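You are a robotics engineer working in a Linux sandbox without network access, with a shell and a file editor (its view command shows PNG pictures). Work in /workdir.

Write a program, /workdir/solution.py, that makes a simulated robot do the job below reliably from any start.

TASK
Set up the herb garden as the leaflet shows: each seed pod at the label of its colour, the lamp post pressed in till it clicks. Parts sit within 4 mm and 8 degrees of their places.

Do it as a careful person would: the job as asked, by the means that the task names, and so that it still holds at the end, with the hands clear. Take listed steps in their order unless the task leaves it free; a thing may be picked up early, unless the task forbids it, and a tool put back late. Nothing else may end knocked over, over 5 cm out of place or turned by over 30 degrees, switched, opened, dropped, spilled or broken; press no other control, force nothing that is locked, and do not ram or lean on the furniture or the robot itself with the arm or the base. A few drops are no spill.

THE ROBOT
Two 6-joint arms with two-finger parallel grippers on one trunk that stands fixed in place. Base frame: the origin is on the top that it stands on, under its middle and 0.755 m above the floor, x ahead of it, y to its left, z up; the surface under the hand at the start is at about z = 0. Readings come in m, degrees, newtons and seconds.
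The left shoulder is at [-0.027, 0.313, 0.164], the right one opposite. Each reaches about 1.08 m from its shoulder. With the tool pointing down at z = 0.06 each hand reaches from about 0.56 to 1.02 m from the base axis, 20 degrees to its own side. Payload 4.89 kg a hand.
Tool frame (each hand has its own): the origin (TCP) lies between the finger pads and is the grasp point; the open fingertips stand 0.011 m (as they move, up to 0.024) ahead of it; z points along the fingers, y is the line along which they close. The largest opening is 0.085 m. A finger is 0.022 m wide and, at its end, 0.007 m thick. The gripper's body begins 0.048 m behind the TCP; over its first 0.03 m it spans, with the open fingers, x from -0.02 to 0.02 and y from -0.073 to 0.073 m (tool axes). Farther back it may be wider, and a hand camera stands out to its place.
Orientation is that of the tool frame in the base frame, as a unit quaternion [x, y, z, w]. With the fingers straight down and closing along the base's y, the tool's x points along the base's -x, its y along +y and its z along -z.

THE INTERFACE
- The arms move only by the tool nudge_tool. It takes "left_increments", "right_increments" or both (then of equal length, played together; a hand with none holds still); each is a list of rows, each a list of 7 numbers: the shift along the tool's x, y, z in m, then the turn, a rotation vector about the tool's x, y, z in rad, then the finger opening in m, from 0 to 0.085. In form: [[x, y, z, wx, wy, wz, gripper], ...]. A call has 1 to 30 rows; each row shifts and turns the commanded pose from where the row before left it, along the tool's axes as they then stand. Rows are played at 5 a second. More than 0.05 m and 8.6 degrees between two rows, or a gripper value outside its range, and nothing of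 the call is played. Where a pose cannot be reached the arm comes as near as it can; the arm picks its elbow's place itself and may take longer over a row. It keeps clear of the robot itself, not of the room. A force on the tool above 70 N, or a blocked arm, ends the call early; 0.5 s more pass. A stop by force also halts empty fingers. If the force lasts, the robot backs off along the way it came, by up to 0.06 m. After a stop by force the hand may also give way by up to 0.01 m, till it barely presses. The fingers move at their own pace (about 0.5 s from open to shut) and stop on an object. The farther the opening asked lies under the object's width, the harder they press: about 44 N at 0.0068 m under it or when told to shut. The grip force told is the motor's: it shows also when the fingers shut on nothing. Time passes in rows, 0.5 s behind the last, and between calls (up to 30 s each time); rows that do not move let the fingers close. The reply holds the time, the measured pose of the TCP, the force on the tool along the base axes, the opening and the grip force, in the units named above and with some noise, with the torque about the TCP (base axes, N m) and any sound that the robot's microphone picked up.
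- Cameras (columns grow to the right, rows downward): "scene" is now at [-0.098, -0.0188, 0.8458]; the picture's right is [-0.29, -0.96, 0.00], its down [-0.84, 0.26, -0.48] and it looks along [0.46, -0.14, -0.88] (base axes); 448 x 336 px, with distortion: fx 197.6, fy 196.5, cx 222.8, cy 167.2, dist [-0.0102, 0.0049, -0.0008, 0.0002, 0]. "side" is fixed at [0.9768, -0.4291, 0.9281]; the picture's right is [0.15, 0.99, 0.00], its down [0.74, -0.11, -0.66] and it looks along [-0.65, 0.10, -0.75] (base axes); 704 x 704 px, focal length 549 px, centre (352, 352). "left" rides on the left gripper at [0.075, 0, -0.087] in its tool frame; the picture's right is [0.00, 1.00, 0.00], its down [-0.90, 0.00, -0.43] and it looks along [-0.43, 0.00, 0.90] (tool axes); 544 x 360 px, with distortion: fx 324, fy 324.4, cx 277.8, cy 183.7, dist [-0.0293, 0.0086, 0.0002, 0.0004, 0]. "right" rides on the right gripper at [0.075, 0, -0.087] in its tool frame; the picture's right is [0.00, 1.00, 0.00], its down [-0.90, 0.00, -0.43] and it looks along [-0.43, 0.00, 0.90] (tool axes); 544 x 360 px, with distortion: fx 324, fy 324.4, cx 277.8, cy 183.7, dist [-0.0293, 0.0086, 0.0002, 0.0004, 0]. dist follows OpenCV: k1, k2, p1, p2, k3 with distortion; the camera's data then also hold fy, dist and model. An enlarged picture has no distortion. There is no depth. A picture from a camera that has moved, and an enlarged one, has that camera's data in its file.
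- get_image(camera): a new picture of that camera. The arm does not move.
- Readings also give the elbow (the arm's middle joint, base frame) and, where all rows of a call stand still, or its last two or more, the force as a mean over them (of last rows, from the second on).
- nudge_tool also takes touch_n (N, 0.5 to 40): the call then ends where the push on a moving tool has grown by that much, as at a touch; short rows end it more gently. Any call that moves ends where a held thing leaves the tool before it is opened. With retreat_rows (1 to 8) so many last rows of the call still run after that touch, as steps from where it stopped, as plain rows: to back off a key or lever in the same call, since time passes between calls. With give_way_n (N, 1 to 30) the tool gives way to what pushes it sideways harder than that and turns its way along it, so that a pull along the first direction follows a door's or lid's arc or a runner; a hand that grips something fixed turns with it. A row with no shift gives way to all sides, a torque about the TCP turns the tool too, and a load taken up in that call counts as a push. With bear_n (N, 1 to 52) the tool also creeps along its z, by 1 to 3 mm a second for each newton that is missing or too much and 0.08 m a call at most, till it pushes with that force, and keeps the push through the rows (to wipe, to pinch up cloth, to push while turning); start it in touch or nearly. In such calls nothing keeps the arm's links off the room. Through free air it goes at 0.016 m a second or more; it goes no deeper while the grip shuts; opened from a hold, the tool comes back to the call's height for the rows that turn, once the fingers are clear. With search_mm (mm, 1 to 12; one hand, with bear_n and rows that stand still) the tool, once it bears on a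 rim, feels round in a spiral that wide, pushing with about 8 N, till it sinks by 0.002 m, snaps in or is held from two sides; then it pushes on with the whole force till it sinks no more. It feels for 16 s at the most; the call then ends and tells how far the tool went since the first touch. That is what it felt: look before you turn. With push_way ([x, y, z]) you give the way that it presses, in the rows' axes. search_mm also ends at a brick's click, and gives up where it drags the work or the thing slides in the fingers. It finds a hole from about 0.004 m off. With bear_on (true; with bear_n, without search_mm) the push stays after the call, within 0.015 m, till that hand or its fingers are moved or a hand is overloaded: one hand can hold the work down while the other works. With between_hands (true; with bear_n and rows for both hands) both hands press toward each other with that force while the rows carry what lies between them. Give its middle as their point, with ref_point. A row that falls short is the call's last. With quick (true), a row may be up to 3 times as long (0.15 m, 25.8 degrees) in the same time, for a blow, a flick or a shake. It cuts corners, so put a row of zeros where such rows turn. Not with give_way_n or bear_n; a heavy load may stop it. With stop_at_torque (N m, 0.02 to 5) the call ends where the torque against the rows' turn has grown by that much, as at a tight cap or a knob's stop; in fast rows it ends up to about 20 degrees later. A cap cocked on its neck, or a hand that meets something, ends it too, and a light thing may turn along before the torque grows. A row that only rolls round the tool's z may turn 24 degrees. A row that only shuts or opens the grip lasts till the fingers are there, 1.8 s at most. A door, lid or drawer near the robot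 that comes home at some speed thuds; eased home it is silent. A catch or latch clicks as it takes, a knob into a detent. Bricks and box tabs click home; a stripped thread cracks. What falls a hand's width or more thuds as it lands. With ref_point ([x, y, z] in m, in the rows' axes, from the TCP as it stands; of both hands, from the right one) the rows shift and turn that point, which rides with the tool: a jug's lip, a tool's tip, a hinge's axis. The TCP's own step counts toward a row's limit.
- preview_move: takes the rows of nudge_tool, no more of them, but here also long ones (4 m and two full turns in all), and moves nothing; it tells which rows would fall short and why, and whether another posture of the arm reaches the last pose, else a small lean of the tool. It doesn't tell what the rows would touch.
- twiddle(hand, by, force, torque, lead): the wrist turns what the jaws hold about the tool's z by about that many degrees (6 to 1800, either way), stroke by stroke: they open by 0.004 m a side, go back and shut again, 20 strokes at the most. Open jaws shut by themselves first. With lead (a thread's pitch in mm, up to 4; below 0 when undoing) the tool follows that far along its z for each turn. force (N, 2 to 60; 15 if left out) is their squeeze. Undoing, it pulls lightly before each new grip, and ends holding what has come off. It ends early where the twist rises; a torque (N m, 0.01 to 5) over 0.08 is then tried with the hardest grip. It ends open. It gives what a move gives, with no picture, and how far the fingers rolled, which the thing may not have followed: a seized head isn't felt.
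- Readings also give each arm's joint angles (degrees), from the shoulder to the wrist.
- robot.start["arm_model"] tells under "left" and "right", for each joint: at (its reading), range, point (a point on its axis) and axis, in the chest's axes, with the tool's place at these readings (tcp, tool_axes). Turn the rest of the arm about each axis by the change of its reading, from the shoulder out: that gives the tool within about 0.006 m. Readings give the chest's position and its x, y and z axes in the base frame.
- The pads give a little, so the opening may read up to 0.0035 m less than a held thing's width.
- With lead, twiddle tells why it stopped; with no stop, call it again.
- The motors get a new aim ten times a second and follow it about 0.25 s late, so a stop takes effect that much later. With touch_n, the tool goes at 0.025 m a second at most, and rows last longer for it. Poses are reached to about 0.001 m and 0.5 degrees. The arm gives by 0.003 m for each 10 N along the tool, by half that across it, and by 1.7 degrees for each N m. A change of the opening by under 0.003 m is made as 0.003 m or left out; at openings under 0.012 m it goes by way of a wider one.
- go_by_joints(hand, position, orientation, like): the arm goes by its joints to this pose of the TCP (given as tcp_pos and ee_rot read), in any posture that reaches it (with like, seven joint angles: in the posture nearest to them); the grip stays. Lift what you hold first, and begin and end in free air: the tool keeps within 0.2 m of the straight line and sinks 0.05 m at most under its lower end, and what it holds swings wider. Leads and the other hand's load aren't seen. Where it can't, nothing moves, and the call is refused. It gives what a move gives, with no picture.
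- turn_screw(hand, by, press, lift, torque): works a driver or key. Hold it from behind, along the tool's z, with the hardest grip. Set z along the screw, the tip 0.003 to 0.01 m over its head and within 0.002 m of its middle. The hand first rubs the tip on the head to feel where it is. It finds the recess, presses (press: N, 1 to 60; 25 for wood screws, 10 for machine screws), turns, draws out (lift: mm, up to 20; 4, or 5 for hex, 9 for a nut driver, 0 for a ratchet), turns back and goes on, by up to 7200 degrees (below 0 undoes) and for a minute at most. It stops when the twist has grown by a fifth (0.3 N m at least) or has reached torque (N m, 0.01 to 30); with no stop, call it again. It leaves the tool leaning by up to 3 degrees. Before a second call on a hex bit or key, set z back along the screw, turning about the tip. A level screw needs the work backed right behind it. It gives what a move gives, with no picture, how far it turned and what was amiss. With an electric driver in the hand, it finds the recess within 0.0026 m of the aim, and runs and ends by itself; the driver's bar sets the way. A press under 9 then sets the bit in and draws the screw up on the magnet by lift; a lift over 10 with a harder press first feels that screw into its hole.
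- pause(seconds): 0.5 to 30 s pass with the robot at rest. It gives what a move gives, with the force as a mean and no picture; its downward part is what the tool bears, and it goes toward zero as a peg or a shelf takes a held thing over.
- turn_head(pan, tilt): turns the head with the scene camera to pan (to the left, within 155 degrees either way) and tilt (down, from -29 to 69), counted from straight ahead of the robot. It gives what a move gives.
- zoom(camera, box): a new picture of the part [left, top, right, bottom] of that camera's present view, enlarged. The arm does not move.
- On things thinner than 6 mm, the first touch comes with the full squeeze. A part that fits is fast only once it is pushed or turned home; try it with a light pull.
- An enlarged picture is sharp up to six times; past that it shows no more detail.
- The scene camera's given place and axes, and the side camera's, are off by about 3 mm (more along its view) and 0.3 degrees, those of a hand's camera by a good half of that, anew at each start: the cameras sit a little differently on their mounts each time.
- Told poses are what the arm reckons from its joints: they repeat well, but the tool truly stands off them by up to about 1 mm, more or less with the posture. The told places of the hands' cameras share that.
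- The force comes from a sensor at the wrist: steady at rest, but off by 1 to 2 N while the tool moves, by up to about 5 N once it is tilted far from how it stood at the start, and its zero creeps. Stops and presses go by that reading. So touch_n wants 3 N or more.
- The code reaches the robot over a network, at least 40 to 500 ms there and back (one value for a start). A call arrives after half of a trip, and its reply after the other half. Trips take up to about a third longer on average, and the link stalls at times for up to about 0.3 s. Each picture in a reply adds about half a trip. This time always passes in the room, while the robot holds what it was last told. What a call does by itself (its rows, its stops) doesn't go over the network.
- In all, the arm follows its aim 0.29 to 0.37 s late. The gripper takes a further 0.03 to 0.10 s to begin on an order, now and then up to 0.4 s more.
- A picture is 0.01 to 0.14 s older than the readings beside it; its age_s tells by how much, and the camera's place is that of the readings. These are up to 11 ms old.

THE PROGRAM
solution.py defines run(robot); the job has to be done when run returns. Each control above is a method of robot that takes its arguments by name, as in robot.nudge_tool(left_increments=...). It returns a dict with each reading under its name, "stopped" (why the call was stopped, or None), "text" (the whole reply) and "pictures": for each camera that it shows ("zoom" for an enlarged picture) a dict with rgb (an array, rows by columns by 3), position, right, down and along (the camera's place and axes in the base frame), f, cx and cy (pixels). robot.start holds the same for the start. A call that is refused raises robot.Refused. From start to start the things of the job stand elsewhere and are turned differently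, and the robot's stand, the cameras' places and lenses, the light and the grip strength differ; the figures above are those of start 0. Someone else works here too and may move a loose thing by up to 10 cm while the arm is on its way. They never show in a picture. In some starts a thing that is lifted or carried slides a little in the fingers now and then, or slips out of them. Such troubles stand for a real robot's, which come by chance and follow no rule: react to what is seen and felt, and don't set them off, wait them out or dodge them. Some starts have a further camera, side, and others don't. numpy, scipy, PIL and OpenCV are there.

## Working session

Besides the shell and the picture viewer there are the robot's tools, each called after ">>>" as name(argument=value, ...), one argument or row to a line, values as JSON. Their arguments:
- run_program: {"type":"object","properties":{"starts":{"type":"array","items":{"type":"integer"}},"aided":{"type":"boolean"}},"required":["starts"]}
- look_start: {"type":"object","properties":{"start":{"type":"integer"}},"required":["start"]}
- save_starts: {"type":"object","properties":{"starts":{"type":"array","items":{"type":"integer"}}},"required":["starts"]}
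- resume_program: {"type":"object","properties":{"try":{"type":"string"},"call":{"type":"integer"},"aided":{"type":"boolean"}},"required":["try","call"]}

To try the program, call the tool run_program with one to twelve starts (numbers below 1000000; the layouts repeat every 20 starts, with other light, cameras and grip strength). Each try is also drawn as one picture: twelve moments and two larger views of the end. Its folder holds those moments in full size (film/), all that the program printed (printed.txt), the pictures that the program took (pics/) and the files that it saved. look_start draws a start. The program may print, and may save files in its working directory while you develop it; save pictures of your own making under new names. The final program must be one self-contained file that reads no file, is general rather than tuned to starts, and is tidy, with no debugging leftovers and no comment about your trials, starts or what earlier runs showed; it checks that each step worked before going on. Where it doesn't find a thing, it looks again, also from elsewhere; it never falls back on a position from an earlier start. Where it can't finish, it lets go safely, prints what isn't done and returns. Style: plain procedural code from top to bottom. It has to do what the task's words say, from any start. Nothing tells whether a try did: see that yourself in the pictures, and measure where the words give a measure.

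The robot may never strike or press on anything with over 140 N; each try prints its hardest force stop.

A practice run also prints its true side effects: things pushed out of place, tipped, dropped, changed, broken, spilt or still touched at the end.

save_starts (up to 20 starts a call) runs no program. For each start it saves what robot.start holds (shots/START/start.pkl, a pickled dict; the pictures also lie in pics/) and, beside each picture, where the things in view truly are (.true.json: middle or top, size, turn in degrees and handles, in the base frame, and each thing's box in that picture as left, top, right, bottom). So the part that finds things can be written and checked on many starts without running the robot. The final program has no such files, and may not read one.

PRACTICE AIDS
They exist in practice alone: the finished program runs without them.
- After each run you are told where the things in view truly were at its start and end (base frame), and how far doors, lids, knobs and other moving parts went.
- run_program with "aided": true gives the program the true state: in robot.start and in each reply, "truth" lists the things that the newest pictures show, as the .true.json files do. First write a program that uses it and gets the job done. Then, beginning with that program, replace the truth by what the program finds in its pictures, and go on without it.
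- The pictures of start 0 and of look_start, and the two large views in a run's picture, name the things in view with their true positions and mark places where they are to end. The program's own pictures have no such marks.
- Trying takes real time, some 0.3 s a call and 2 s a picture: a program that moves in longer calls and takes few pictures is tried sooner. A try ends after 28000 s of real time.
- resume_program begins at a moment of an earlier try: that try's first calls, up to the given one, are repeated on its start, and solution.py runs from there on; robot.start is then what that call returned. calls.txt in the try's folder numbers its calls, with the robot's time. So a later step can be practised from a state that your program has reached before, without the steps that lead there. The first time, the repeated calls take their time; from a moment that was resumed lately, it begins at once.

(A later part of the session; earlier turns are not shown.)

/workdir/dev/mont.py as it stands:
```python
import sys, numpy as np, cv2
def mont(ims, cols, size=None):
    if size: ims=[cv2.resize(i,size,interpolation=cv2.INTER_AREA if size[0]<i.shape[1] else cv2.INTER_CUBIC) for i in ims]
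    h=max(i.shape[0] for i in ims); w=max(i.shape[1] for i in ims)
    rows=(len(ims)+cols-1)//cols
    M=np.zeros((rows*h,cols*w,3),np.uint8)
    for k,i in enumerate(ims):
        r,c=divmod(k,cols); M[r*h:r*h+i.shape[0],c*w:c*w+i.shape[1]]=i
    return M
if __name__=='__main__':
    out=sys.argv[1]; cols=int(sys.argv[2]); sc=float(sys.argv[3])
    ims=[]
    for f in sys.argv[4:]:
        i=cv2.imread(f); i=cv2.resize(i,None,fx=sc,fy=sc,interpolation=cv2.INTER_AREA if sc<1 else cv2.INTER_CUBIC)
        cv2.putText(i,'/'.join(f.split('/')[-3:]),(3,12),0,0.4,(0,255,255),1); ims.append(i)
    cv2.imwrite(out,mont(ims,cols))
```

>>> run_program(
  starts=[100,101,103,106,109,110,118,119,112,115,104,107],
)

```text
start 100: the program ran to its end; ended at 1027 s after 524 calls; force stops 0; side effects: none; picture: runs/027_start100/film.png
truly, at the start (base frame, m): herb garden tank middle [0.334, -0.156, 0.038], turned -88.0 degrees; water circulator middle [0.25, 0.067, 0.025], turned 0.0 degrees; planting deck middle [0.375, 0.231, 0.019], turned -180.0 degrees; water gauge middle [0.315, 0.067, 0.039], turned -90.0 degrees; net basket middle [0.247, -0.38, 0.03], turned -90.0 degrees; sprouting dome middle [0.247, -0.55, 0.024], turned -90.0 degrees; net basket middle [0.311, -0.38, 0.03], turned -90.0 degrees; sprouting dome middle [0.311, -0.55, 0.024], turned -90.0 degrees; net basket middle [0.375, -0.38, 0.03], turned -90.0 degrees; sprouting dome middle [0.375, -0.55, 0.024], turned -90.0 degrees; net basket middle [0.439, -0.38, 0.03], turned -90.0 degrees; sprouting dome middle [0.439, -0.55, 0.024], turned -90.0 degrees; net basket middle [0.503, -0.38, 0.03], turned -90.0 degrees; sprouting dome middle [0.503, -0.55, 0.024], turned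 -90.0 degrees; green seed pod middle [0.439, -0.465, 0.034], turned -90.0 degrees; yellow seed pod middle [0.247, -0.465, 0.034], turned -90.0 degrees
truly, at the end (base frame, m): herb garden tank middle [0.334, -0.156, 0.038], turned -88.0 degrees; water circulator middle [0.307, -0.062, 0.027], turned -89.0 degrees; planting deck middle [0.322, -0.157, 0.082], turned -88.0 degrees; water gauge middle [0.312, -0.241, 0.064], turned -88.0 degrees; net basket middle [0.345, -0.269, 0.071], turned -119.0 degrees; sprouting dome middle [0.345, -0.269, 0.102], turned -178.0 degrees; net basket middle [0.342, -0.212, 0.071], turned -91.0 degrees; sprouting dome middle [0.342, -0.213, 0.102], turned -178.0 degrees; net basket middle [0.34, -0.156, 0.071], turned -105.0 degrees; sprouting dome middle [0.34, -0.157, 0.102], turned -179.0 degrees; net basket middle [0.339, -0.101, 0.071], turned -132.0 degrees; sprouting dome middle [0.339, -0.101, 0.102], turned -178.0 degrees; net basket middle [0.336, -0.044, 0.071], turned -88.0 degrees; sprouting dome middle [0.336, -0.044, 0.102], turned -118.0 degrees; green seed pod middle [0.336, -0.045, 0.079], turned -88.0 degrees; yellow seed pod middle [0.338, -0.101, 0.079], turned -88.0 degrees
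The herb garden is set up. | cpu 110 views 125

start 101: the program ran to its end; ended at 1322 s after 596 calls; force stops 0; side effects: none; picture: runs/027_start101/film.png
truly, at the start (base frame, m): herb garden tank middle [0.287, -0.16, 0.038], turned 33.0 degrees; water circulator middle [0.25, 0.067, 0.025], turned 0.0 degrees; planting deck middle [0.375, 0.231, 0.019], turned -180.0 degrees; water gauge middle [0.315, 0.067, 0.039], turned -90.0 degrees; net basket middle [0.247, -0.38, 0.03], turned -90.0 degrees; sprouting dome middle [0.247, -0.55, 0.024], turned -90.0 degrees; net basket middle [0.311, -0.359, 0.03], turned -118.0 degrees; sprouting dome middle [0.311, -0.55, 0.024], turned -90.0 degrees; net basket middle [0.375, -0.38, 0.03], turned -90.0 degrees; sprouting dome middle [0.375, -0.55, 0.024], turned -90.0 degrees; net basket middle [0.439, -0.38, 0.03], turned -90.0 degrees; sprouting dome middle [0.439, -0.55, 0.024], turned -90.0 degrees; net basket middle [0.503, -0.38, 0.03], turned -90.0 degrees; sprouting dome middle [0.503, -0.55, 0.024], turned -90.0 degrees; green seed pod middle [0.439, -0.465, 0.034], turned -90.0 degrees; yellow seed pod middle [0.247, -0.465, 0.034], turned -90.0 degrees
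truly, at the end (base frame, m): herb garden tank middle [0.287, -0.16, 0.038], turned 32.0 degrees; water circulator middle [0.219, -0.232, 0.027], turned -148.0 degrees; planting deck middle [0.293, -0.17, 0.082], turned 32.0 degrees; water gauge middle [0.372, -0.136, 0.064], turned -72.0 degrees; net basket middle [0.38, -0.095, 0.071], turned -86.0 degrees; sprouting dome middle [0.38, -0.095, 0.102], turned -72.0 degrees; net basket middle [0.331, -0.125, 0.071], turned -113.0 degrees; sprouting dome middle [0.332, -0.125, 0.102], turned -58.0 degrees; net basket middle [0.284, -0.155, 0.071], turned -87.0 degrees; sprouting dome middle [0.284, -0.155, 0.102], turned -57.0 degrees; net basket middle [0.236, -0.185, 0.071], turned -88.0 degrees; sprouting dome middle [0.237, -0.185, 0.102], turned -58.0 degrees; net basket middle [0.19, -0.215, 0.071], turned -87.0 degrees; sprouting dome middle [0.19, -0.214, 0.102], turned -116.0 degrees; green seed pod middle [0.19, -0.215, 0.079], turned -88.0 degrees; yellow seed pod middle [0.237, -0.185, 0.079], turned -88.0 degrees
The herb garden is set up. | cpu 192 views 147

start 103: the program ran to its end; ended at 928 s after 520 calls; force stops 0; side effects: none; picture: runs/027_start103/film.png
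truly, at the start (base frame, m): herb garden tank middle [0.33, -0.142, 0.038], turned -88.0 degrees; water circulator middle [0.244, 0.079, 0.025], turned 3.0 degrees; planting deck middle [0.36, 0.25, 0.019], turned -177.0 degrees; water gauge middle [0.353, 0.059, 0.039], turned 104.0 degrees; net basket middle [0.247, -0.38, 0.03], turned -90.0 degrees; sprouting dome middle [0.247, -0.55, 0.024], turned -90.0 degrees; net basket middle [0.313, -0.411, 0.03], turned 73.0 degrees; sprouting dome middle [0.311, -0.55, 0.024], turned -90.0 degrees; net basket middle [0.375, -0.38, 0.03], turned -90.0 degrees; sprouting dome middle [0.375, -0.55, 0.024], turned -90.0 degrees; net basket middle [0.439, -0.38, 0.03], turned -90.0 degrees; sprouting dome middle [0.439, -0.55, 0.024], turned -90.0 degrees; net basket middle [0.503, -0.38, 0.03], turned -90.0 degrees; sprouting dome middle [0.503, -0.55, 0.024], turned -90.0 degrees; green seed pod middle [0.439, -0.465, 0.034], turned -90.0 degrees; yellow seed pod middle [0.247, -0.465, 0.034], turned -90.0 degrees
truly, at the end (base frame, m): herb garden tank middle [0.331, -0.142, 0.038], turned -89.0 degrees; water circulator middle [0.305, -0.048, 0.027], turned -89.0 degrees; planting deck middle [0.318, -0.143, 0.082], turned -89.0 degrees; water gauge middle [0.307, -0.227, 0.064], turned 55.0 degrees; net basket middle [0.339, -0.256, 0.071], turned -100.0 degrees; sprouting dome middle [0.34, -0.255, 0.102], turned -171.0 degrees; net basket middle [0.337, -0.198, 0.071], turned 77.0 degrees; sprouting dome middle [0.337, -0.198, 0.102], turned -179.0 degrees; net basket middle [0.337, -0.143, 0.071], turned -134.0 degrees; sprouting dome middle [0.338, -0.144, 0.102], turned -172.0 degrees; net basket middle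 [0.336, -0.087, 0.071], turned -134.0 degrees; sprouting dome middle [0.336, -0.088, 0.102], turned -179.0 degrees; net basket middle [0.334, -0.03, 0.071], turned -89.0 degrees; sprouting dome middle [0.335, -0.03, 0.102], turned -134.0 degrees; green seed pod middle [0.333, -0.03, 0.079], turned -89.0 degrees; yellow seed pod middle [0.337, -0.088, 0.079], turned -93.0 degrees
The herb garden is set up. | cpu 107 views 125

start 106: the program ran to its end; ended at 949 s after 540 calls; force stops 0; side effects: none; picture: runs/027_start106/film.png
truly, at the start (base frame, m): herb garden tank middle [0.362, -0.15, 0.038], turned 8.0 degrees; water circulator middle [0.25, 0.067, 0.025], turned 0.0 degrees; planting deck middle [0.375, 0.231, 0.019], turned -180.0 degrees; water gauge middle [0.318, 0.041, 0.039], turned 136.0 degrees; net basket middle [0.247, -0.38, 0.03], turned -90.0 degrees; sprouting dome middle [0.247, -0.55, 0.024], turned -90.0 degrees; net basket middle [0.311, -0.38, 0.03], turned -90.0 degrees; sprouting dome middle [0.311, -0.55, 0.024], turned -90.0 degrees; net basket middle [0.375, -0.38, 0.03], turned -90.0 degrees; sprouting dome middle [0.375, -0.55, 0.024], turned -90.0 degrees; net basket middle [0.439, -0.38, 0.03], turned -90.0 degrees; sprouting dome middle [0.439, -0.55, 0.024], turned -90.0 degrees; net basket middle [0.503, -0.38, 0.03], turned -90.0 degrees; sprouting dome middle [0.503, -0.55, 0.024], turned -90.0 degrees; green seed pod middle [0.439, -0.465, 0.034], turned -90.0 degrees; yellow seed pod middle [0.247, -0.465, 0.034], turned -90.0 degrees
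truly, at the end (base frame, m): herb garden tank middle [0.362, -0.15, 0.038], turned 8.0 degrees; water circulator middle [0.27, -0.187, 0.027], turned 7.0 degrees; planting deck middle [0.364, -0.162, 0.082], turned 8.0 degrees; water gauge middle [0.449, -0.165, 0.064], turned 117.0 degrees; net basket middle [0.474, -0.13, 0.071], turned -82.0 degrees; sprouting dome middle [0.474, -0.13, 0.102], turned -82.0 degrees; net basket middle [0.417, -0.138, 0.071], turned -97.0 degrees; sprouting dome middle [0.417, -0.138, 0.102], turned -82.0 degrees; net basket middle [0.362, -0.145, 0.071], turned -99.0 degrees; sprouting dome middle [0.362, -0.145, 0.102], turned -82.0 degrees; net basket middle [0.306, -0.153, 0.071], turned -96.0 degrees; sprouting dome middle [0.306, -0.154, 0.102], turned -82.0 degrees; net basket middle [0.251, -0.16, 0.071], turned -97.0 degrees; sprouting dome middle [0.251, -0.16, 0.102], turned -82.0 degrees; green seed pod middle [0.249, -0.16, 0.079], turned -97.0 degrees; yellow seed pod middle [0.306, -0.152, 0.079], turned -97.0 degrees
The herb garden is set up. | cpu 115 views 129

start 109: the program ran to its end; ended at 951 s after 529 calls; force stops 0; side effects: none; picture: runs/027_start109/film.png
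truly, at the start (base frame, m): herb garden tank middle [0.354, -0.117, 0.038], turned -175.0 degrees; water circulator middle [0.25, 0.067, 0.025], turned 0.0 degrees; planting deck middle [0.375, 0.231, 0.019], turned -180.0 degrees; water gauge middle [0.352, 0.052, 0.039], turned 105.0 degrees; net basket middle [0.247, -0.38, 0.03], turned -90.0 degrees; sprouting dome middle [0.247, -0.55, 0.024], turned -90.0 degrees; net basket middle [0.346, -0.4, 0.03], turned -147.0 degrees; sprouting dome middle [0.311, -0.55, 0.024], turned -90.0 degrees; net basket middle [0.334, -0.311, 0.024], turned -127.0 degrees; sprouting dome middle [0.375, -0.55, 0.024], turned -90.0 degrees; net basket middle [0.439, -0.38, 0.03], turned -90.0 degrees; sprouting dome middle [0.439, -0.55, 0.024], turned -90.0 degrees; net basket middle [0.503, -0.38, 0.03], turned -90.0 degrees; sprouting dome middle [0.503, -0.55, 0.024], turned -90.0 degrees; green seed pod middle [0.439, -0.465, 0.034], turned -90.0 degrees; yellow seed pod middle [0.247, -0.465, 0.034], turned -90.0 degrees
truly, at the end (base frame, m): herb garden tank middle [0.355, -0.12, 0.038], turned -176.0 degrees; water circulator middle [0.449, -0.089, 0.027], turned 4.0 degrees; planting deck middle [0.355, -0.108, 0.082], turned -176.0 degrees; water gauge middle [0.271, -0.1, 0.064], turned 105.0 degrees; net basket middle [0.244, -0.133, 0.071], turned -86.0 degrees; sprouting dome middle [0.244, -0.133, 0.102], turned -86.0 degrees; net basket middle [0.356, -0.126, 0.071], turned -140.0 degrees; sprouting dome middle [0.3, -0.129, 0.102], turned -86.0 degrees; net basket middle [0.3, -0.129, 0.071], turned -124.0 degrees; sprouting dome middle [0.356, -0.126, 0.102], turned -86.0 degrees; net basket middle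 [0.411, -0.121, 0.071], turned -86.0 degrees; sprouting dome middle [0.411, -0.122, 0.102], turned -86.0 degrees; net basket middle [0.469, -0.118, 0.071], turned -86.0 degrees; sprouting dome middle [0.47, -0.118, 0.102], turned -86.0 degrees; green seed pod middle [0.469, -0.118, 0.079], turned -81.0 degrees; yellow seed pod middle [0.41, -0.121, 0.079], turned -86.0 degrees
The herb garden is set up. | cpu 106 views 126

start 110: the program ran to its end; ended at 1195 s after 553 calls; force stops 0; side effects: none; picture: runs/027_start110/film.png
truly, at the start (base frame, m): herb garden tank middle [0.305, -0.148, 0.038], turned -153.0 degrees; water circulator middle [0.25, 0.067, 0.025], turned 0.0 degrees; planting deck middle [0.375, 0.231, 0.019], turned -180.0 degrees; water gauge middle [0.315, 0.067, 0.039], turned -90.0 degrees; net basket middle [0.247, -0.38, 0.03], turned -90.0 degrees; sprouting dome middle [0.247, -0.55, 0.024], turned -90.0 degrees; net basket middle [0.311, -0.38, 0.03], turned -90.0 degrees; sprouting dome middle [0.311, -0.55, 0.024], turned -90.0 degrees; net basket middle [0.375, -0.38, 0.03], turned -90.0 degrees; sprouting dome middle [0.375, -0.55, 0.024], turned -90.0 degrees; net basket middle [0.439, -0.38, 0.03], turned -90.0 degrees; sprouting dome middle [0.439, -0.55, 0.024], turned -90.0 degrees; net basket middle [0.503, -0.38, 0.03], turned -90.0 degrees; sprouting dome middle [0.503, -0.55, 0.024], turned -90.0 degrees; green seed pod middle [0.439, -0.465, 0.034], turned -90.0 degrees; yellow seed pod middle [0.247, -0.465, 0.034], turned -90.0 degrees
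truly, at the end (base frame, m): herb garden tank middle [0.305, -0.148, 0.038], turned -153.0 degrees; water circulator middle [0.379, -0.083, 0.027], turned 28.0 degrees; planting deck middle [0.3, -0.137, 0.082], turned -153.0 degrees; water gauge middle [0.22, -0.164, 0.064], turned -78.0 degrees; net basket middle [0.208, -0.204, 0.071], turned -82.0 degrees; sprouting dome middle [0.208, -0.204, 0.102], turned -77.0 degrees; net basket middle [0.259, -0.178, 0.071], turned -93.0 degrees; sprouting dome middle [0.309, -0.152, 0.102], turned -62.0 degrees; net basket middle [0.309, -0.153, 0.071], turned -86.0 degrees; sprouting dome middle [0.259, -0.178, 0.102], turned -119.0 degrees; net basket middle [0.36, -0.128, 0.071], turned -93.0 degrees; sprouting dome middle [0.36, -0.128, 0.102], turned -62.0 degrees; net basket middle [0.409, -0.101, 0.071], turned -92.0 degrees; sprouting dome middle [0.408, -0.101, 0.102], turned -93.0 degrees; green seed pod middle [0.408, -0.102, 0.079], turned -92.0 degrees; yellow seed pod middle [0.359, -0.127, 0.079], turned -93.0 degrees
The herb garden is set up. | cpu 119 views 133

start 118: the program ran to its end; ended at 926 s after 523 calls; force stops 0; side effects: none; picture: runs/027_start118/film.png
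truly, at the start (base frame, m): herb garden tank middle [0.35, -0.15, 0.038], turned -90.0 degrees; water circulator middle [0.25, 0.067, 0.025], turned 0.0 degrees; planting deck middle [0.375, 0.231, 0.019], turned -180.0 degrees; water gauge middle [0.315, 0.067, 0.039], turned -90.0 degrees; net basket middle [0.247, -0.38, 0.03], turned -90.0 degrees; sprouting dome middle [0.247, -0.55, 0.024], turned -90.0 degrees; net basket middle [0.311, -0.38, 0.03], turned -90.0 degrees; sprouting dome middle [0.311, -0.55, 0.024], turned -90.0 degrees; net basket middle [0.375, -0.38, 0.03], turned -90.0 degrees; sprouting dome middle [0.375, -0.55, 0.024], turned -90.0 degrees; net basket middle [0.439, -0.38, 0.03], turned -90.0 degrees; sprouting dome middle [0.439, -0.55, 0.024], turned -90.0 degrees; net basket middle [0.503, -0.38, 0.03], turned -90.0 degrees; sprouting dome middle [0.503, -0.55, 0.024], turned -90.0 degrees; green seed pod middle [0.439, -0.465, 0.034], turned -90.0 degrees; yellow seed pod middle [0.247, -0.465, 0.034], turned -90.0 degrees
truly, at the end (base frame, m): herb garden tank middle [0.35, -0.15, 0.038], turned -90.0 degrees; water circulator middle [0.327, -0.055, 0.027], turned -90.0 degrees; planting deck middle [0.338, -0.15, 0.082], turned -90.0 degrees; water gauge middle [0.325, -0.234, 0.064], turned -95.0 degrees; net basket middle [0.355, -0.262, 0.071], turned -93.0 degrees; sprouting dome middle [0.356, -0.262, 0.102], turned -165.0 degrees; net basket middle [0.356, -0.207, 0.071], turned -45.0 degrees; sprouting dome middle [0.356, -0.206, 0.102], turned 0.0 degrees; net basket middle [0.356, -0.151, 0.071], turned -46.0 degrees; sprouting dome middle [0.357, -0.151, 0.102], turned 0.0 degrees; net basket middle [0.357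, -0.094, 0.071], turned -45.0 degrees; sprouting dome middle [0.357, -0.094, 0.102], turned 0.0 degrees; net basket middle [0.354, -0.039, 0.071], turned -90.0 degrees; sprouting dome middle [0.354, -0.039, 0.102], turned -120.0 degrees; green seed pod middle [0.354, -0.039, 0.079], turned -94.0 degrees; yellow seed pod middle [0.356, -0.094, 0.079], turned -90.0 degrees
The herb garden is set up. | cpu 109 views 125

start 119: the program ran to its end; ended at 933 s after 529 calls; force stops 0; side effects: none; picture: runs/027_start119/film.png
truly, at the start (base frame, m): herb garden tank middle [0.31, -0.13, 0.038], turned -90.0 degrees; water circulator middle [0.245, 0.087, 0.025], turned 1.0 degrees; planting deck middle [0.369, 0.252, 0.019], turned -179.0 degrees; water gauge middle [0.344, 0.067, 0.039], turned 9.0 degrees; net basket middle [0.244, -0.374, 0.03], turned -90.0 degrees; sprouting dome middle [0.245, -0.544, 0.024], turned -90.0 degrees; net basket middle [0.308, -0.373, 0.03], turned -90.0 degrees; sprouting dome middle [0.309, -0.543, 0.024], turned -90.0 degrees; net basket middle [0.372, -0.373, 0.03], turned -90.0 degrees; sprouting dome middle [0.373, -0.543, 0.024], turned -90.0 degrees; net basket middle [0.436, -0.372, 0.03], turned -90.0 degrees; sprouting dome middle [0.437, -0.542, 0.024], turned -90.0 degrees; net basket middle [0.5, -0.372, 0.03], turned -90.0 degrees; sprouting dome middle [0.501, -0.542, 0.024], turned -90.0 degrees; green seed pod middle [0.436, -0.457, 0.034], turned -90.0 degrees; yellow seed pod middle [0.244, -0.459, 0.034], turned -90.0 degrees
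truly, at the end (base frame, m): herb garden tank middle [0.31, -0.13, 0.038], turned -90.0 degrees; water circulator middle [0.286, -0.035, 0.027], turned -90.0 degrees; planting deck middle [0.297, -0.131, 0.082], turned -90.0 degrees; water gauge middle [0.284, -0.215, 0.064], turned -34.0 degrees; net basket middle [0.316, -0.243, 0.071], turned -116.0 degrees; sprouting dome middle [0.316, -0.243, 0.102], turned -165.0 degrees; net basket middle [0.316, -0.188, 0.071], turned -72.0 degrees; sprouting dome middle [0.316, -0.188, 0.102], turned 0.0 degrees; net basket middle [0.316, -0.13, 0.071], turned -44.0 degrees; sprouting dome middle [0.316, -0.13, 0.102], turned -15.0 degrees; net basket middle [0.315, -0.075, 0.071], turned -43.0 degrees; sprouting dome middle [0.315, -0.074, 0.102], turned 0.0 degrees; net basket middle [0.316, -0.019, 0.071], turned -89.0 degrees; sprouting dome middle [0.316, -0.019, 0.102], turned -44.0 degrees; green seed pod middle [0.315, -0.02, 0.079], turned -89.0 degrees; yellow seed pod middle [0.315, -0.074, 0.079], turned -89.0 degrees
The herb garden is set up. | cpu 107 views 128

start 112: the program ran to its end; ended at 1039 s after 533 calls; force stops 0; side effects: none; picture: runs/027_start112/film.png
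truly, at the start (base frame, m): herb garden tank middle [0.295, -0.129, 0.038], turned 162.0 degrees; water circulator middle [0.25, 0.067, 0.025], turned 0.0 degrees; planting deck middle [0.375, 0.231, 0.019], turned -180.0 degrees; water gauge middle [0.315, 0.067, 0.039], turned -90.0 degrees; net basket middle [0.247, -0.38, 0.03], turned -90.0 degrees; sprouting dome middle [0.247, -0.55, 0.024], turned -90.0 degrees; net basket middle [0.311, -0.38, 0.03], turned -90.0 degrees; sprouting dome middle [0.311, -0.55, 0.024], turned -90.0 degrees; net basket middle [0.375, -0.38, 0.03], turned -90.0 degrees; sprouting dome middle [0.375, -0.55, 0.024], turned -90.0 degrees; net basket middle [0.439, -0.38, 0.03], turned -90.0 degrees; sprouting dome middle [0.439, -0.55, 0.024], turned -90.0 degrees; net basket middle [0.503, -0.38, 0.03], turned -90.0 degrees; sprouting dome middle [0.503, -0.55, 0.024], turned -90.0 degrees; green seed pod middle [0.439, -0.465, 0.034], turned -90.0 degrees; yellow seed pod middle [0.247, -0.465, 0.034], turned -90.0 degrees
truly, at the end (base frame, m): herb garden tank middle [0.295, -0.129, 0.038], turned 162.0 degrees; water circulator middle [0.393, -0.135, 0.027], turned -17.0 degrees; planting deck middle [0.298, -0.118, 0.082], turned 162.0 degrees; water gauge middle [0.222, -0.08, 0.064], turned -92.0 degrees; net basket middle [0.187, -0.101, 0.071], turned -92.0 degrees; sprouting dome middle [0.187, -0.101, 0.102], turned -93.0 degrees; net basket middle [0.239, -0.117, 0.071], turned -93.0 degrees; sprouting dome middle [0.24, -0.118, 0.102], turned -108.0 degrees; net basket middle [0.293, -0.134, 0.071], turned -93.0 degrees; sprouting dome middle [0.294, -0.134, 0.102], turned -108.0 degrees; net basket middle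 [0.346, -0.152, 0.071], turned -93.0 degrees; sprouting dome middle [0.347, -0.152, 0.102], turned -108.0 degrees; net basket middle [0.401, -0.168, 0.071], turned -93.0 degrees; sprouting dome middle [0.401, -0.169, 0.102], turned -93.0 degrees; green seed pod middle [0.4, -0.168, 0.079], turned -95.0 degrees; yellow seed pod middle [0.346, -0.151, 0.079], turned -93.0 degrees
The herb garden is set up. | cpu 102 views 127

start 115: the program ran to its end; ended at 918 s after 524 calls; force stops 0; side effects: none; picture: runs/027_start115/film.png
truly, at the start (base frame, m): herb garden tank middle [0.293, -0.138, 0.038], turned -149.0 degrees; water circulator middle [0.2, 0.067, 0.025], turned 0.0 degrees; planting deck middle [0.325, 0.231, 0.019], turned -180.0 degrees; water gauge middle [0.265, 0.067, 0.039], turned -90.0 degrees; net basket middle [0.197, -0.38, 0.03], turned -90.0 degrees; sprouting dome middle [0.197, -0.55, 0.024], turned -90.0 degrees; net basket middle [0.251, -0.394, 0.03], turned 87.0 degrees; sprouting dome middle [0.261, -0.55, 0.024], turned -90.0 degrees; net basket middle [0.325, -0.38, 0.03], turned -90.0 degrees; sprouting dome middle [0.325, -0.55, 0.024], turned -90.0 degrees; net basket middle [0.389, -0.38, 0.03], turned -90.0 degrees; sprouting dome middle [0.389, -0.55, 0.024], turned -90.0 degrees; net basket middle [0.453, -0.38, 0.03], turned -90.0 degrees; sprouting dome middle [0.453, -0.55, 0.024], turned -90.0 degrees; green seed pod middle [0.389, -0.465, 0.034], turned -90.0 degrees; yellow seed pod middle [0.197, -0.465, 0.034], turned -90.0 degrees
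truly, at the end (base frame, m): herb garden tank middle [0.293, -0.138, 0.038], turned -149.0 degrees; water circulator middle [0.362, -0.069, 0.027], turned -149.0 degrees; planting deck middle [0.286, -0.128, 0.082], turned -149.0 degrees; water gauge middle [0.207, -0.161, 0.064], turned -153.0 degrees; net basket middle [0.199, -0.201, 0.071], turned -78.0 degrees; sprouting dome middle [0.2, -0.202, 0.102], turned -59.0 degrees; net basket middle [0.247, -0.172, 0.071], turned 88.0 degrees; sprouting dome middle [0.248, -0.173, 0.102], turned -59.0 degrees; net basket middle [0.296, -0.143, 0.071], turned -89.0 degrees; sprouting dome middle [0.296, -0.143, 0.102], turned -59.0 degrees; net basket middle [0.345, -0.115, 0.071], turned -90.0 degrees; sprouting dome middle [0.345, -0.114, 0.102], turned -59.0 degrees; net basket middle [0.392, -0.085, 0.071], turned -89.0 degrees; sprouting dome middle [0.393, -0.085, 0.102], turned -89.0 degrees; green seed pod middle [0.392, -0.085, 0.079], turned -89.0 degrees; yellow seed pod middle [0.345, -0.115, 0.079], turned -82.0 degrees
The herb garden is set up. | cpu 104 views 125

start 104: the program ran to its end; ended at 933 s after 540 calls; force stops 0; side effects: none; picture: runs/027_start104/film.png
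truly, at the start (base frame, m): herb garden tank middle [0.327, -0.086, 0.038], turned 1.0 degrees; water circulator middle [0.25, 0.067, 0.025], turned 0.0 degrees; planting deck middle [0.375, 0.231, 0.019], turned -180.0 degrees; water gauge middle [0.315, 0.067, 0.039], turned -90.0 degrees; net basket middle [0.247, -0.38, 0.03], turned -90.0 degrees; sprouting dome middle [0.247, -0.55, 0.024], turned -90.0 degrees; net basket middle [0.311, -0.38, 0.03], turned -90.0 degrees; sprouting dome middle [0.311, -0.55, 0.024], turned -90.0 degrees; net basket middle [0.375, -0.38, 0.03], turned -90.0 degrees; sprouting dome middle [0.375, -0.55, 0.024], turned -90.0 degrees; net basket middle [0.439, -0.38, 0.03], turned -90.0 degrees; sprouting dome middle [0.439, -0.55, 0.024], turned -90.0 degrees; net basket middle [0.503, -0.38, 0.03], turned -90.0 degrees; sprouting dome middle [0.503, -0.55, 0.024], turned -90.0 degrees; green seed pod middle [0.439, -0.465, 0.034], turned -90.0 degrees; yellow seed pod middle [0.247, -0.465, 0.034], turned -90.0 degrees
truly, at the end (base frame, m): herb garden tank middle [0.327, -0.086, 0.038], turned 1.0 degrees; water circulator middle [0.232, -0.113, 0.027], turned 1.0 degrees; planting deck middle [0.327, -0.099, 0.082], turned 1.0 degrees; water gauge middle [0.411, -0.11, 0.064], turned -91.0 degrees; net basket middle [0.439, -0.077, 0.071], turned -90.0 degrees; sprouting dome middle [0.439, -0.077, 0.102], turned -90.0 degrees; net basket middle [0.383, -0.079, 0.071], turned -89.0 degrees; sprouting dome middle [0.383, -0.079, 0.102], turned -89.0 degrees; net basket middle [0.327, -0.081, 0.071], turned -93.0 degrees; sprouting dome middle [0.271, -0.082, 0.102], turned -89.0 degrees; net basket middle [0.271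, -0.082, 0.071], turned -89.0 degrees; sprouting dome middle [0.327, -0.081, 0.102], turned -89.0 degrees; net basket middle [0.215, -0.082, 0.071], turned -89.0 degrees; sprouting dome middle [0.215, -0.082, 0.102], turned -88.0 degrees; green seed pod middle [0.215, -0.081, 0.079], turned -87.0 degrees; yellow seed pod middle [0.271, -0.082, 0.079], turned -89.0 degrees
The herb garden is set up. | cpu 107 views 128

start 107: the program ran to its end; ended at 1079 s after 568 calls; force stops 0; side effects: none; picture: runs/027_start107/film.png
truly, at the start (base frame, m): herb garden tank middle [0.29, -0.154, 0.038], turned 26.0 degrees; water circulator middle [0.25, 0.067, 0.025], turned 0.0 degrees; planting deck middle [0.375, 0.231, 0.019], turned -180.0 degrees; water gauge middle [0.315, 0.067, 0.039], turned -90.0 degrees; net basket middle [0.247, -0.38, 0.03], turned -90.0 degrees; sprouting dome middle [0.247, -0.55, 0.024], turned -90.0 degrees; net basket middle [0.311, -0.409, 0.03], turned -50.0 degrees; sprouting dome middle [0.311, -0.55, 0.024], turned -90.0 degrees; net basket middle [0.375, -0.38, 0.03], turned -90.0 degrees; sprouting dome middle [0.375, -0.55, 0.024], turned -90.0 degrees; net basket middle [0.439, -0.38, 0.03], turned -90.0 degrees; sprouting dome middle [0.439, -0.55, 0.024], turned -90.0 degrees; net basket middle [0.503, -0.38, 0.03], turned -90.0 degrees; sprouting dome middle [0.503, -0.55, 0.024], turned -90.0 degrees; green seed pod middle [0.439, -0.465, 0.034], turned -90.0 degrees; yellow seed pod middle [0.247, -0.465, 0.034], turned -90.0 degrees
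truly, at the end (base frame, m): herb garden tank middle [0.289, -0.154, 0.038], turned 26.0 degrees; water circulator middle [0.214, -0.218, 0.027], turned -154.0 degrees; planting deck middle [0.295, -0.165, 0.082], turned 26.0 degrees; water gauge middle [0.376, -0.139, 0.064], turned -83.0 degrees; net basket middle [0.388, -0.099, 0.071], turned -63.0 degrees; sprouting dome middle [0.389, -0.098, 0.102], turned -79.0 degrees; net basket middle [0.338, -0.124, 0.071], turned -45.0 degrees; sprouting dome middle [0.338, -0.124, 0.102], turned -105.0 degrees; net basket middle [0.287, -0.149, 0.071], turned -94.0 degrees; sprouting dome middle [0.239, -0.173, 0.102], turned -135.0 degrees; net basket middle [0.238, -0.173, 0.071], turned -93.0 degrees; sprouting dome middle [0.288, -0.149, 0.102], turned -63.0 degrees; net basket middle [0.187, -0.199, 0.071], turned -93.0 degrees; sprouting dome middle [0.187, -0.2, 0.102], turned -93.0 degrees; green seed pod middle [0.188, -0.198, 0.079], turned -94.0 degrees; yellow seed pod middle [0.238, -0.173, 0.079], turned -94.0 degrees
The herb garden is set up. | cpu 122 views 136
```

```bash
cd /workdir; ls runs/027_start100 runs/027_start100/film; for d in runs/027_*; do echo "$d: slips $(grep -c 'slipped' $d/log.txt) heard: $(grep -o 'heard:[^|]*' $d/log.txt | sort | uniq -c | tr '\n' ' ')"; done; python3 dev/mont.py tmp/m.png 4 0.7 runs/027_*/film/11_*.png
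```

```text
runs/027_start100:
calls.txt
cp_basket1.pkl
cp_basket2.pkl
cp_basket3.pkl
cp_basket4.pkl
cp_basket5.pkl
cp_circulator.pkl
cp_deck.pkl
cp_dome1.pkl
cp_dome2.pkl
cp_dome3.pkl
cp_dome4.pkl
cp_dome5.pkl
cp_gauge.pkl
cp_lamp.pkl
cp_overlamp.pkl
cp_overpost.pkl
cp_pod1.pkl
cp_pod2.pkl
cp_pod3.pkl
cp_pod4.pkl
cp_pod5.pkl
cp_post.pkl
film
film.png
log.pkl
log.txt
pics
printed.txt
solution.py

runs/027_start100/film:
00_0s.png
01_38s.png
02_80s.png
03_134s.png
04_192s.png
05_270s.png
06_334s.png
07_459s.png
08_629s.png
09_818s.png
10_911s.png
11_1027s.png
runs/027_start100: slips 0 heard:       1 heard: snap 
runs/027_start101: slips 2 heard:       1 heard: snap 
runs/027_start103: slips 0 heard:       1 heard: snap 
runs/027_start104: slips 0 heard:       1 heard: snap 
runs/027_start106: slips 0 heard:       1 heard: snap 
runs/027_start107: slips 2 heard:       1 heard: snap 
runs/027_start109: slips 0 heard:       1 heard: snap 
runs/027_start110: slips 1 heard:       1 heard: snap 
runs/027_start112: slips 0 heard:       1 heard: snap 
runs/027_start115: slips 0 heard:       1 heard: snap 
runs/027_start118: slips 0 heard:       1 heard: snap 
runs/027_start119: slips 0 heard:       1 heard: snap 
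```

View /workdir/tmp/m.png

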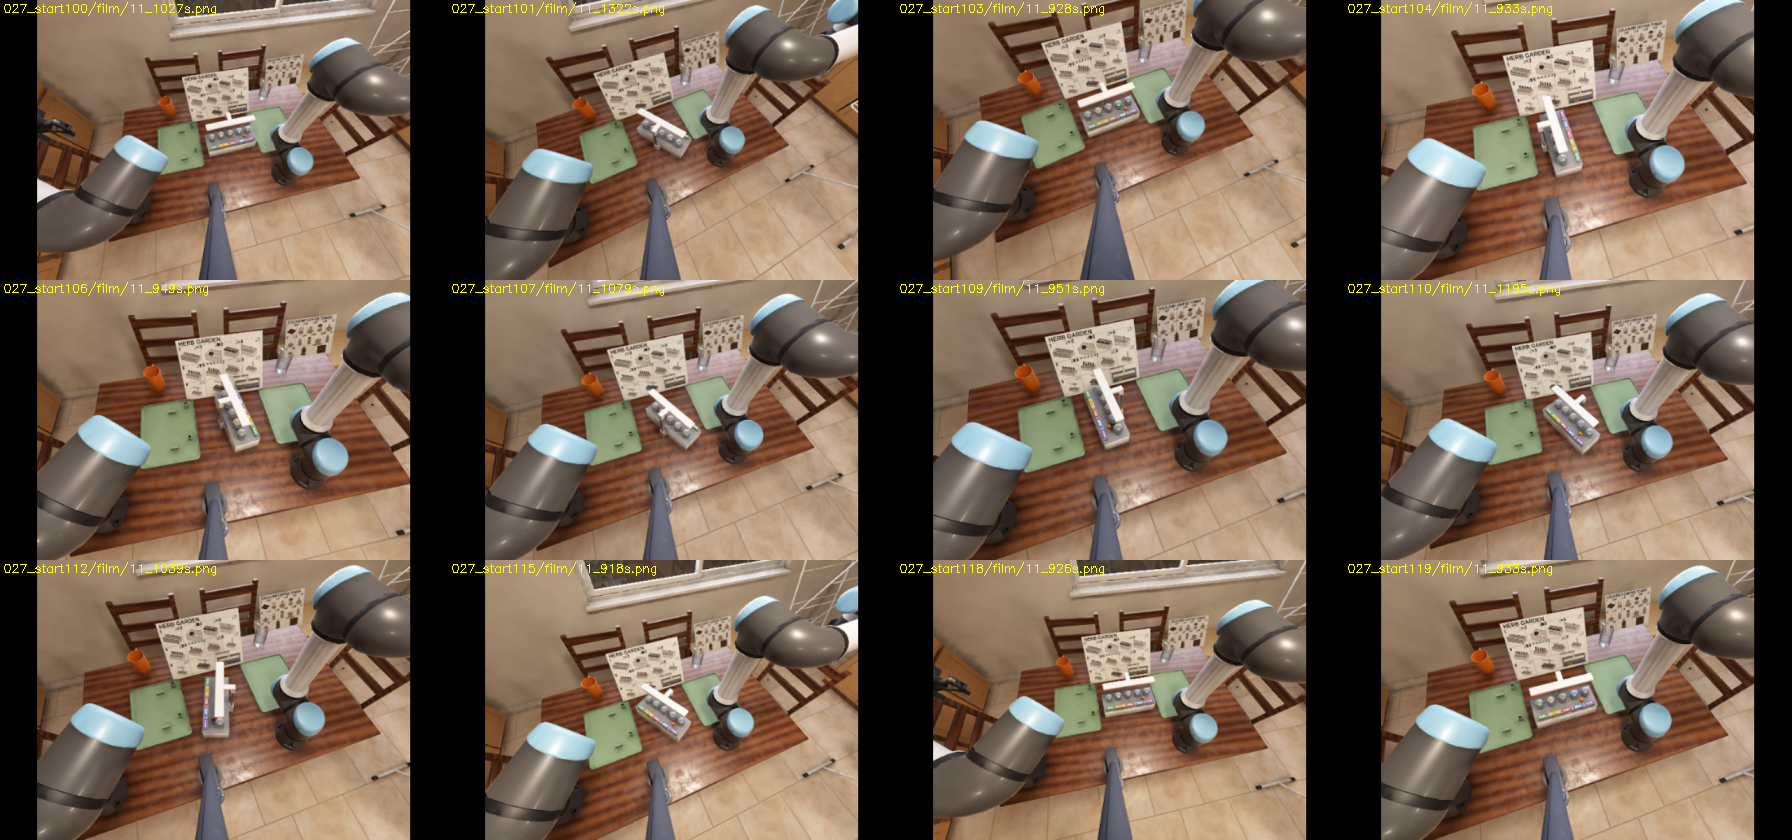

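View /workdir/runs/027_start101/film.png

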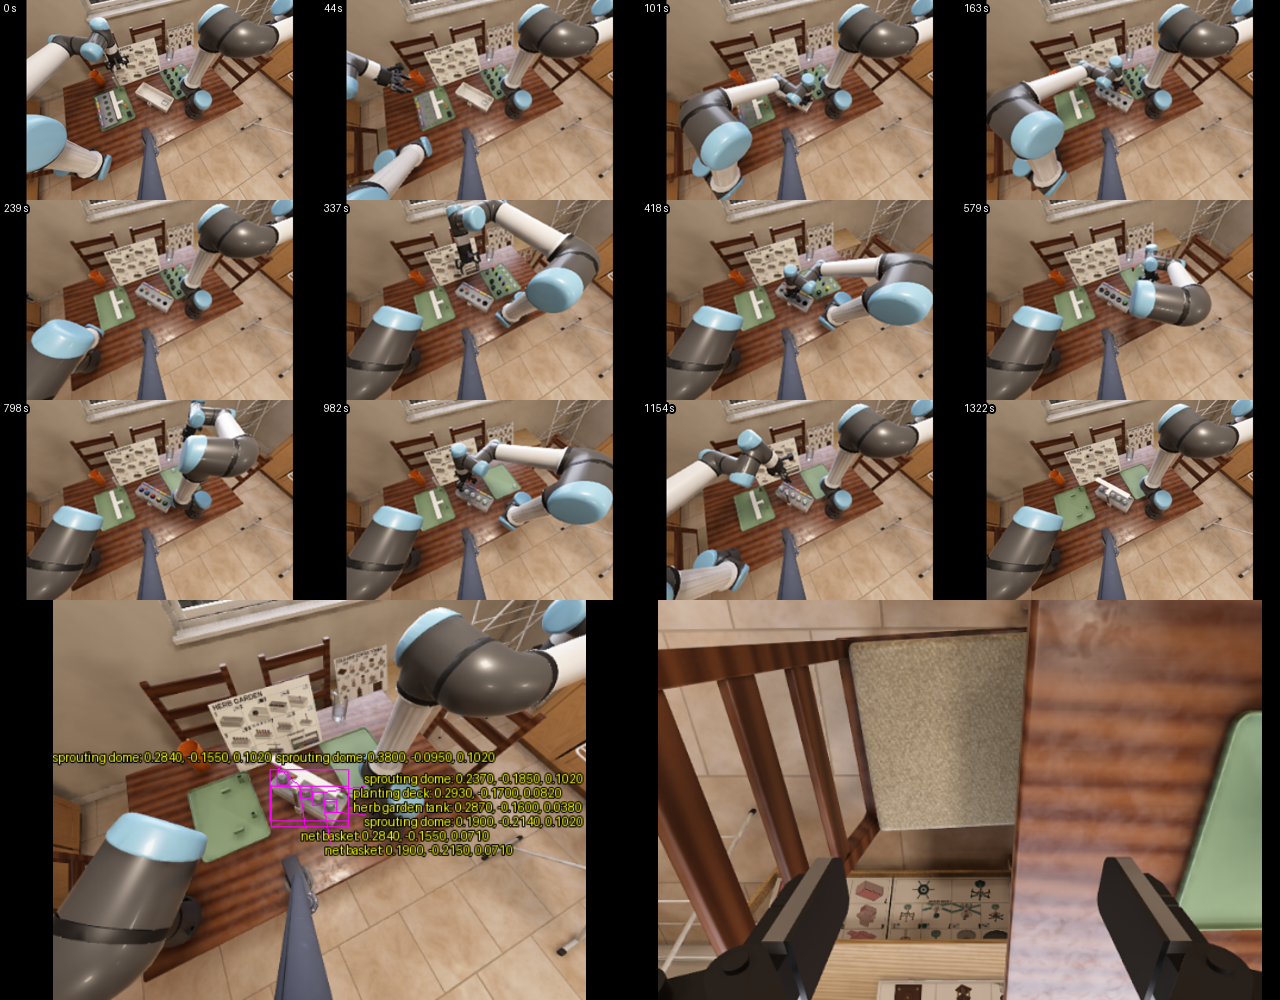

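```bash
cd /workdir; for s in 101 107 110; do echo == $s; awk '/^[a-z]/{step=$0} /slipped|examine|no plan|fallen/{print step": "substr($0,1,170)}' runs/027_start$s/log.txt; done; echo; for d in runs/027_*; do echo "$d $(awk '/^[a-z]/{step=$0} /\. plan/{n[step]++} END{for(k in n) if(n[k]>1) printf "%s x%d; ", k, n[k]}' $d/log.txt) | $(tail -3 $d/log.txt | grep check | cut -c1-80)"; done; grep -h labels runs/027_*/log.txt
```

```text
== 101
dome 1:   it slipped out
dome 1:   . fallen (496,-462,22)174/0.83 (493,-466,21)0/0.60 (373,64,24)95/0.38 (403,88,24)91/0.37 (387,42,103)91/0.34 (v85 t783)
dome 1:   . examine dome [ 491.55 -461.1    19.9 ] tilt 2.16 low 1.18 0.68 True 0.42 round 0.29 0.6 (v87 t795)
lamp:   it slipped out
lamp:   . fallen (375,146,34)0/1.04 (v138 t1158)
lamp:   . examine lamp [375.58 145.91  34.77] tilt 2.05 low 7.3 0.95 True 0.36 round 0.88 0.54 (v140 t1200)
== 107
dome 2:   it slipped out
dome 2:   . fallen (390,-478,22)178/1.13 (388,-482,21)0/0.71 (389,-468,23)92/0.65 (v88 t725)
dome 2:   . examine dome [ 389.03 -475.9    20.41] tilt 1.7 low 1.81 0.69 True 0.43 round 0.37 0.55 (v90 t736)
dome 4:   it slipped out
dome 4:   . fallen (387,-424,20)177/0.96 (387,-424,21)0/0.60 (v105 t845)
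dome 4:   . examine dome [ 386.96 -424.26   22.  ] tilt 2.48 low 3.08 0.8 True 0.55 round 0.57 0.61 (v107 t856)
== 110
dome 4:   it slipped out
dome 4:   . fallen (391,-491,21)175/0.98 (377,95,24)95/0.73 (390,-488,21)0/0.69 (381,95,24)84/0.60 (364,34,103)94/0.60 (369,40,66)96/0.55 (253,154,24)82/0.42 (263,-132,103)84/0.3
dome 4:   . examine dome [ 388.54 -487.69   18.23] tilt 1.92 low -0.41 0.56 True 0.28 round 0.28 0.49 (v101 t907)

runs/027_start100  |   . check [ 0.33 -0.48 -0.1   0.01  0.01  0.13] 0.63 (v124 t1018)
runs/027_start101 dome 1 x2; basket 2 x2; lamp x2;  |   . check [-0.46  3.06 -0.13  0.02  0.    2.14] 0.76 (v146 t1314)
runs/027_start103  |   . check [ 0.2   0.4  -0.1   0.02  0.02  0.96] 0.75 (v124 t920)
runs/027_start104 basket 5 x2;  |   . check [ 0.07 -0.26 -0.16  0.01 -0.03 -2.04] 0.62 (v127 t927)
runs/027_start106 basket 5 x2;  |   . check [ 0.25 -0.42 -0.15  0.02 -0.01  0.13] 0.8 (v128 t942)
runs/027_start107 dome 2 x2; dome 4 x2;  |   . check [-0.11  0.2  -0.3  -0.    0.   -0.86] 0.67 (v135 t1072)
runs/027_start109  |   . check [ 0.89  1.89 -0.05  0.02  0.02 -1.29] 0.74 (v125 t943)
runs/027_start110 dome 4 x2; post x2;  |   . check [-0.67 -1.04 -0.06  0.01  0.01  0.68] 0.9 (v132 t1185)
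runs/027_start112  |   . check [-0.42  0.    0.03  0.02  0.   -0.56] 0.72 (v126 t1030)
runs/027_start115  |   . check [ 0.55 -0.11 -0.06  0.02  0.    1.48] 0.72 (v124 t910)
runs/027_start118  |   . check [ 0.63 -0.44 -0.12  0.01  0.01  0.36] 0.65 (v124 t917)
runs/027_start119 dome 3 x2;  |   . check [ 0.07 -0.25 -0.12  0.02  0.02  0.39] 0.82 (v127 t925)
  . labels [ 110.92   54.61    6.12 -137.77  -81.67] (v51 t447)
  . labels [  88.01   44.36    7.46 -139.5   -65.47] (v55 t519)
  . labels [ 105.21   49.89    9.19 -137.45  -73.18] (v51 t403)
  . labels [  98.52   50.51    5.56 -140.48  -80.58] (v54 t411)
  . labels [  84.24   46.37    7.35 -139.77  -63.9 ] (v55 t432)
  . labels [ 109.37   57.      4.94 -142.08  -82.23] (v52 t449)
  . labels [ 112.93   46.91    3.94 -137.18  -80.6 ] (v52 t417)
  . labels [ 108.91   48.22    3.83 -135.21  -77.62] (v51 t478)
  . labels [ 101.98   45.4     5.77 -136.52  -66.24] (v51 t431)
  . labels [ 105.58   47.1     6.91 -138.6   -72.91] (v51 t393)
  . labels [  98.65   46.7    11.24 -134.71  -60.92] (v51 t406)
  . labels [ 107.41   51.67    9.6  -137.7   -77.98] (v51 t395)
```

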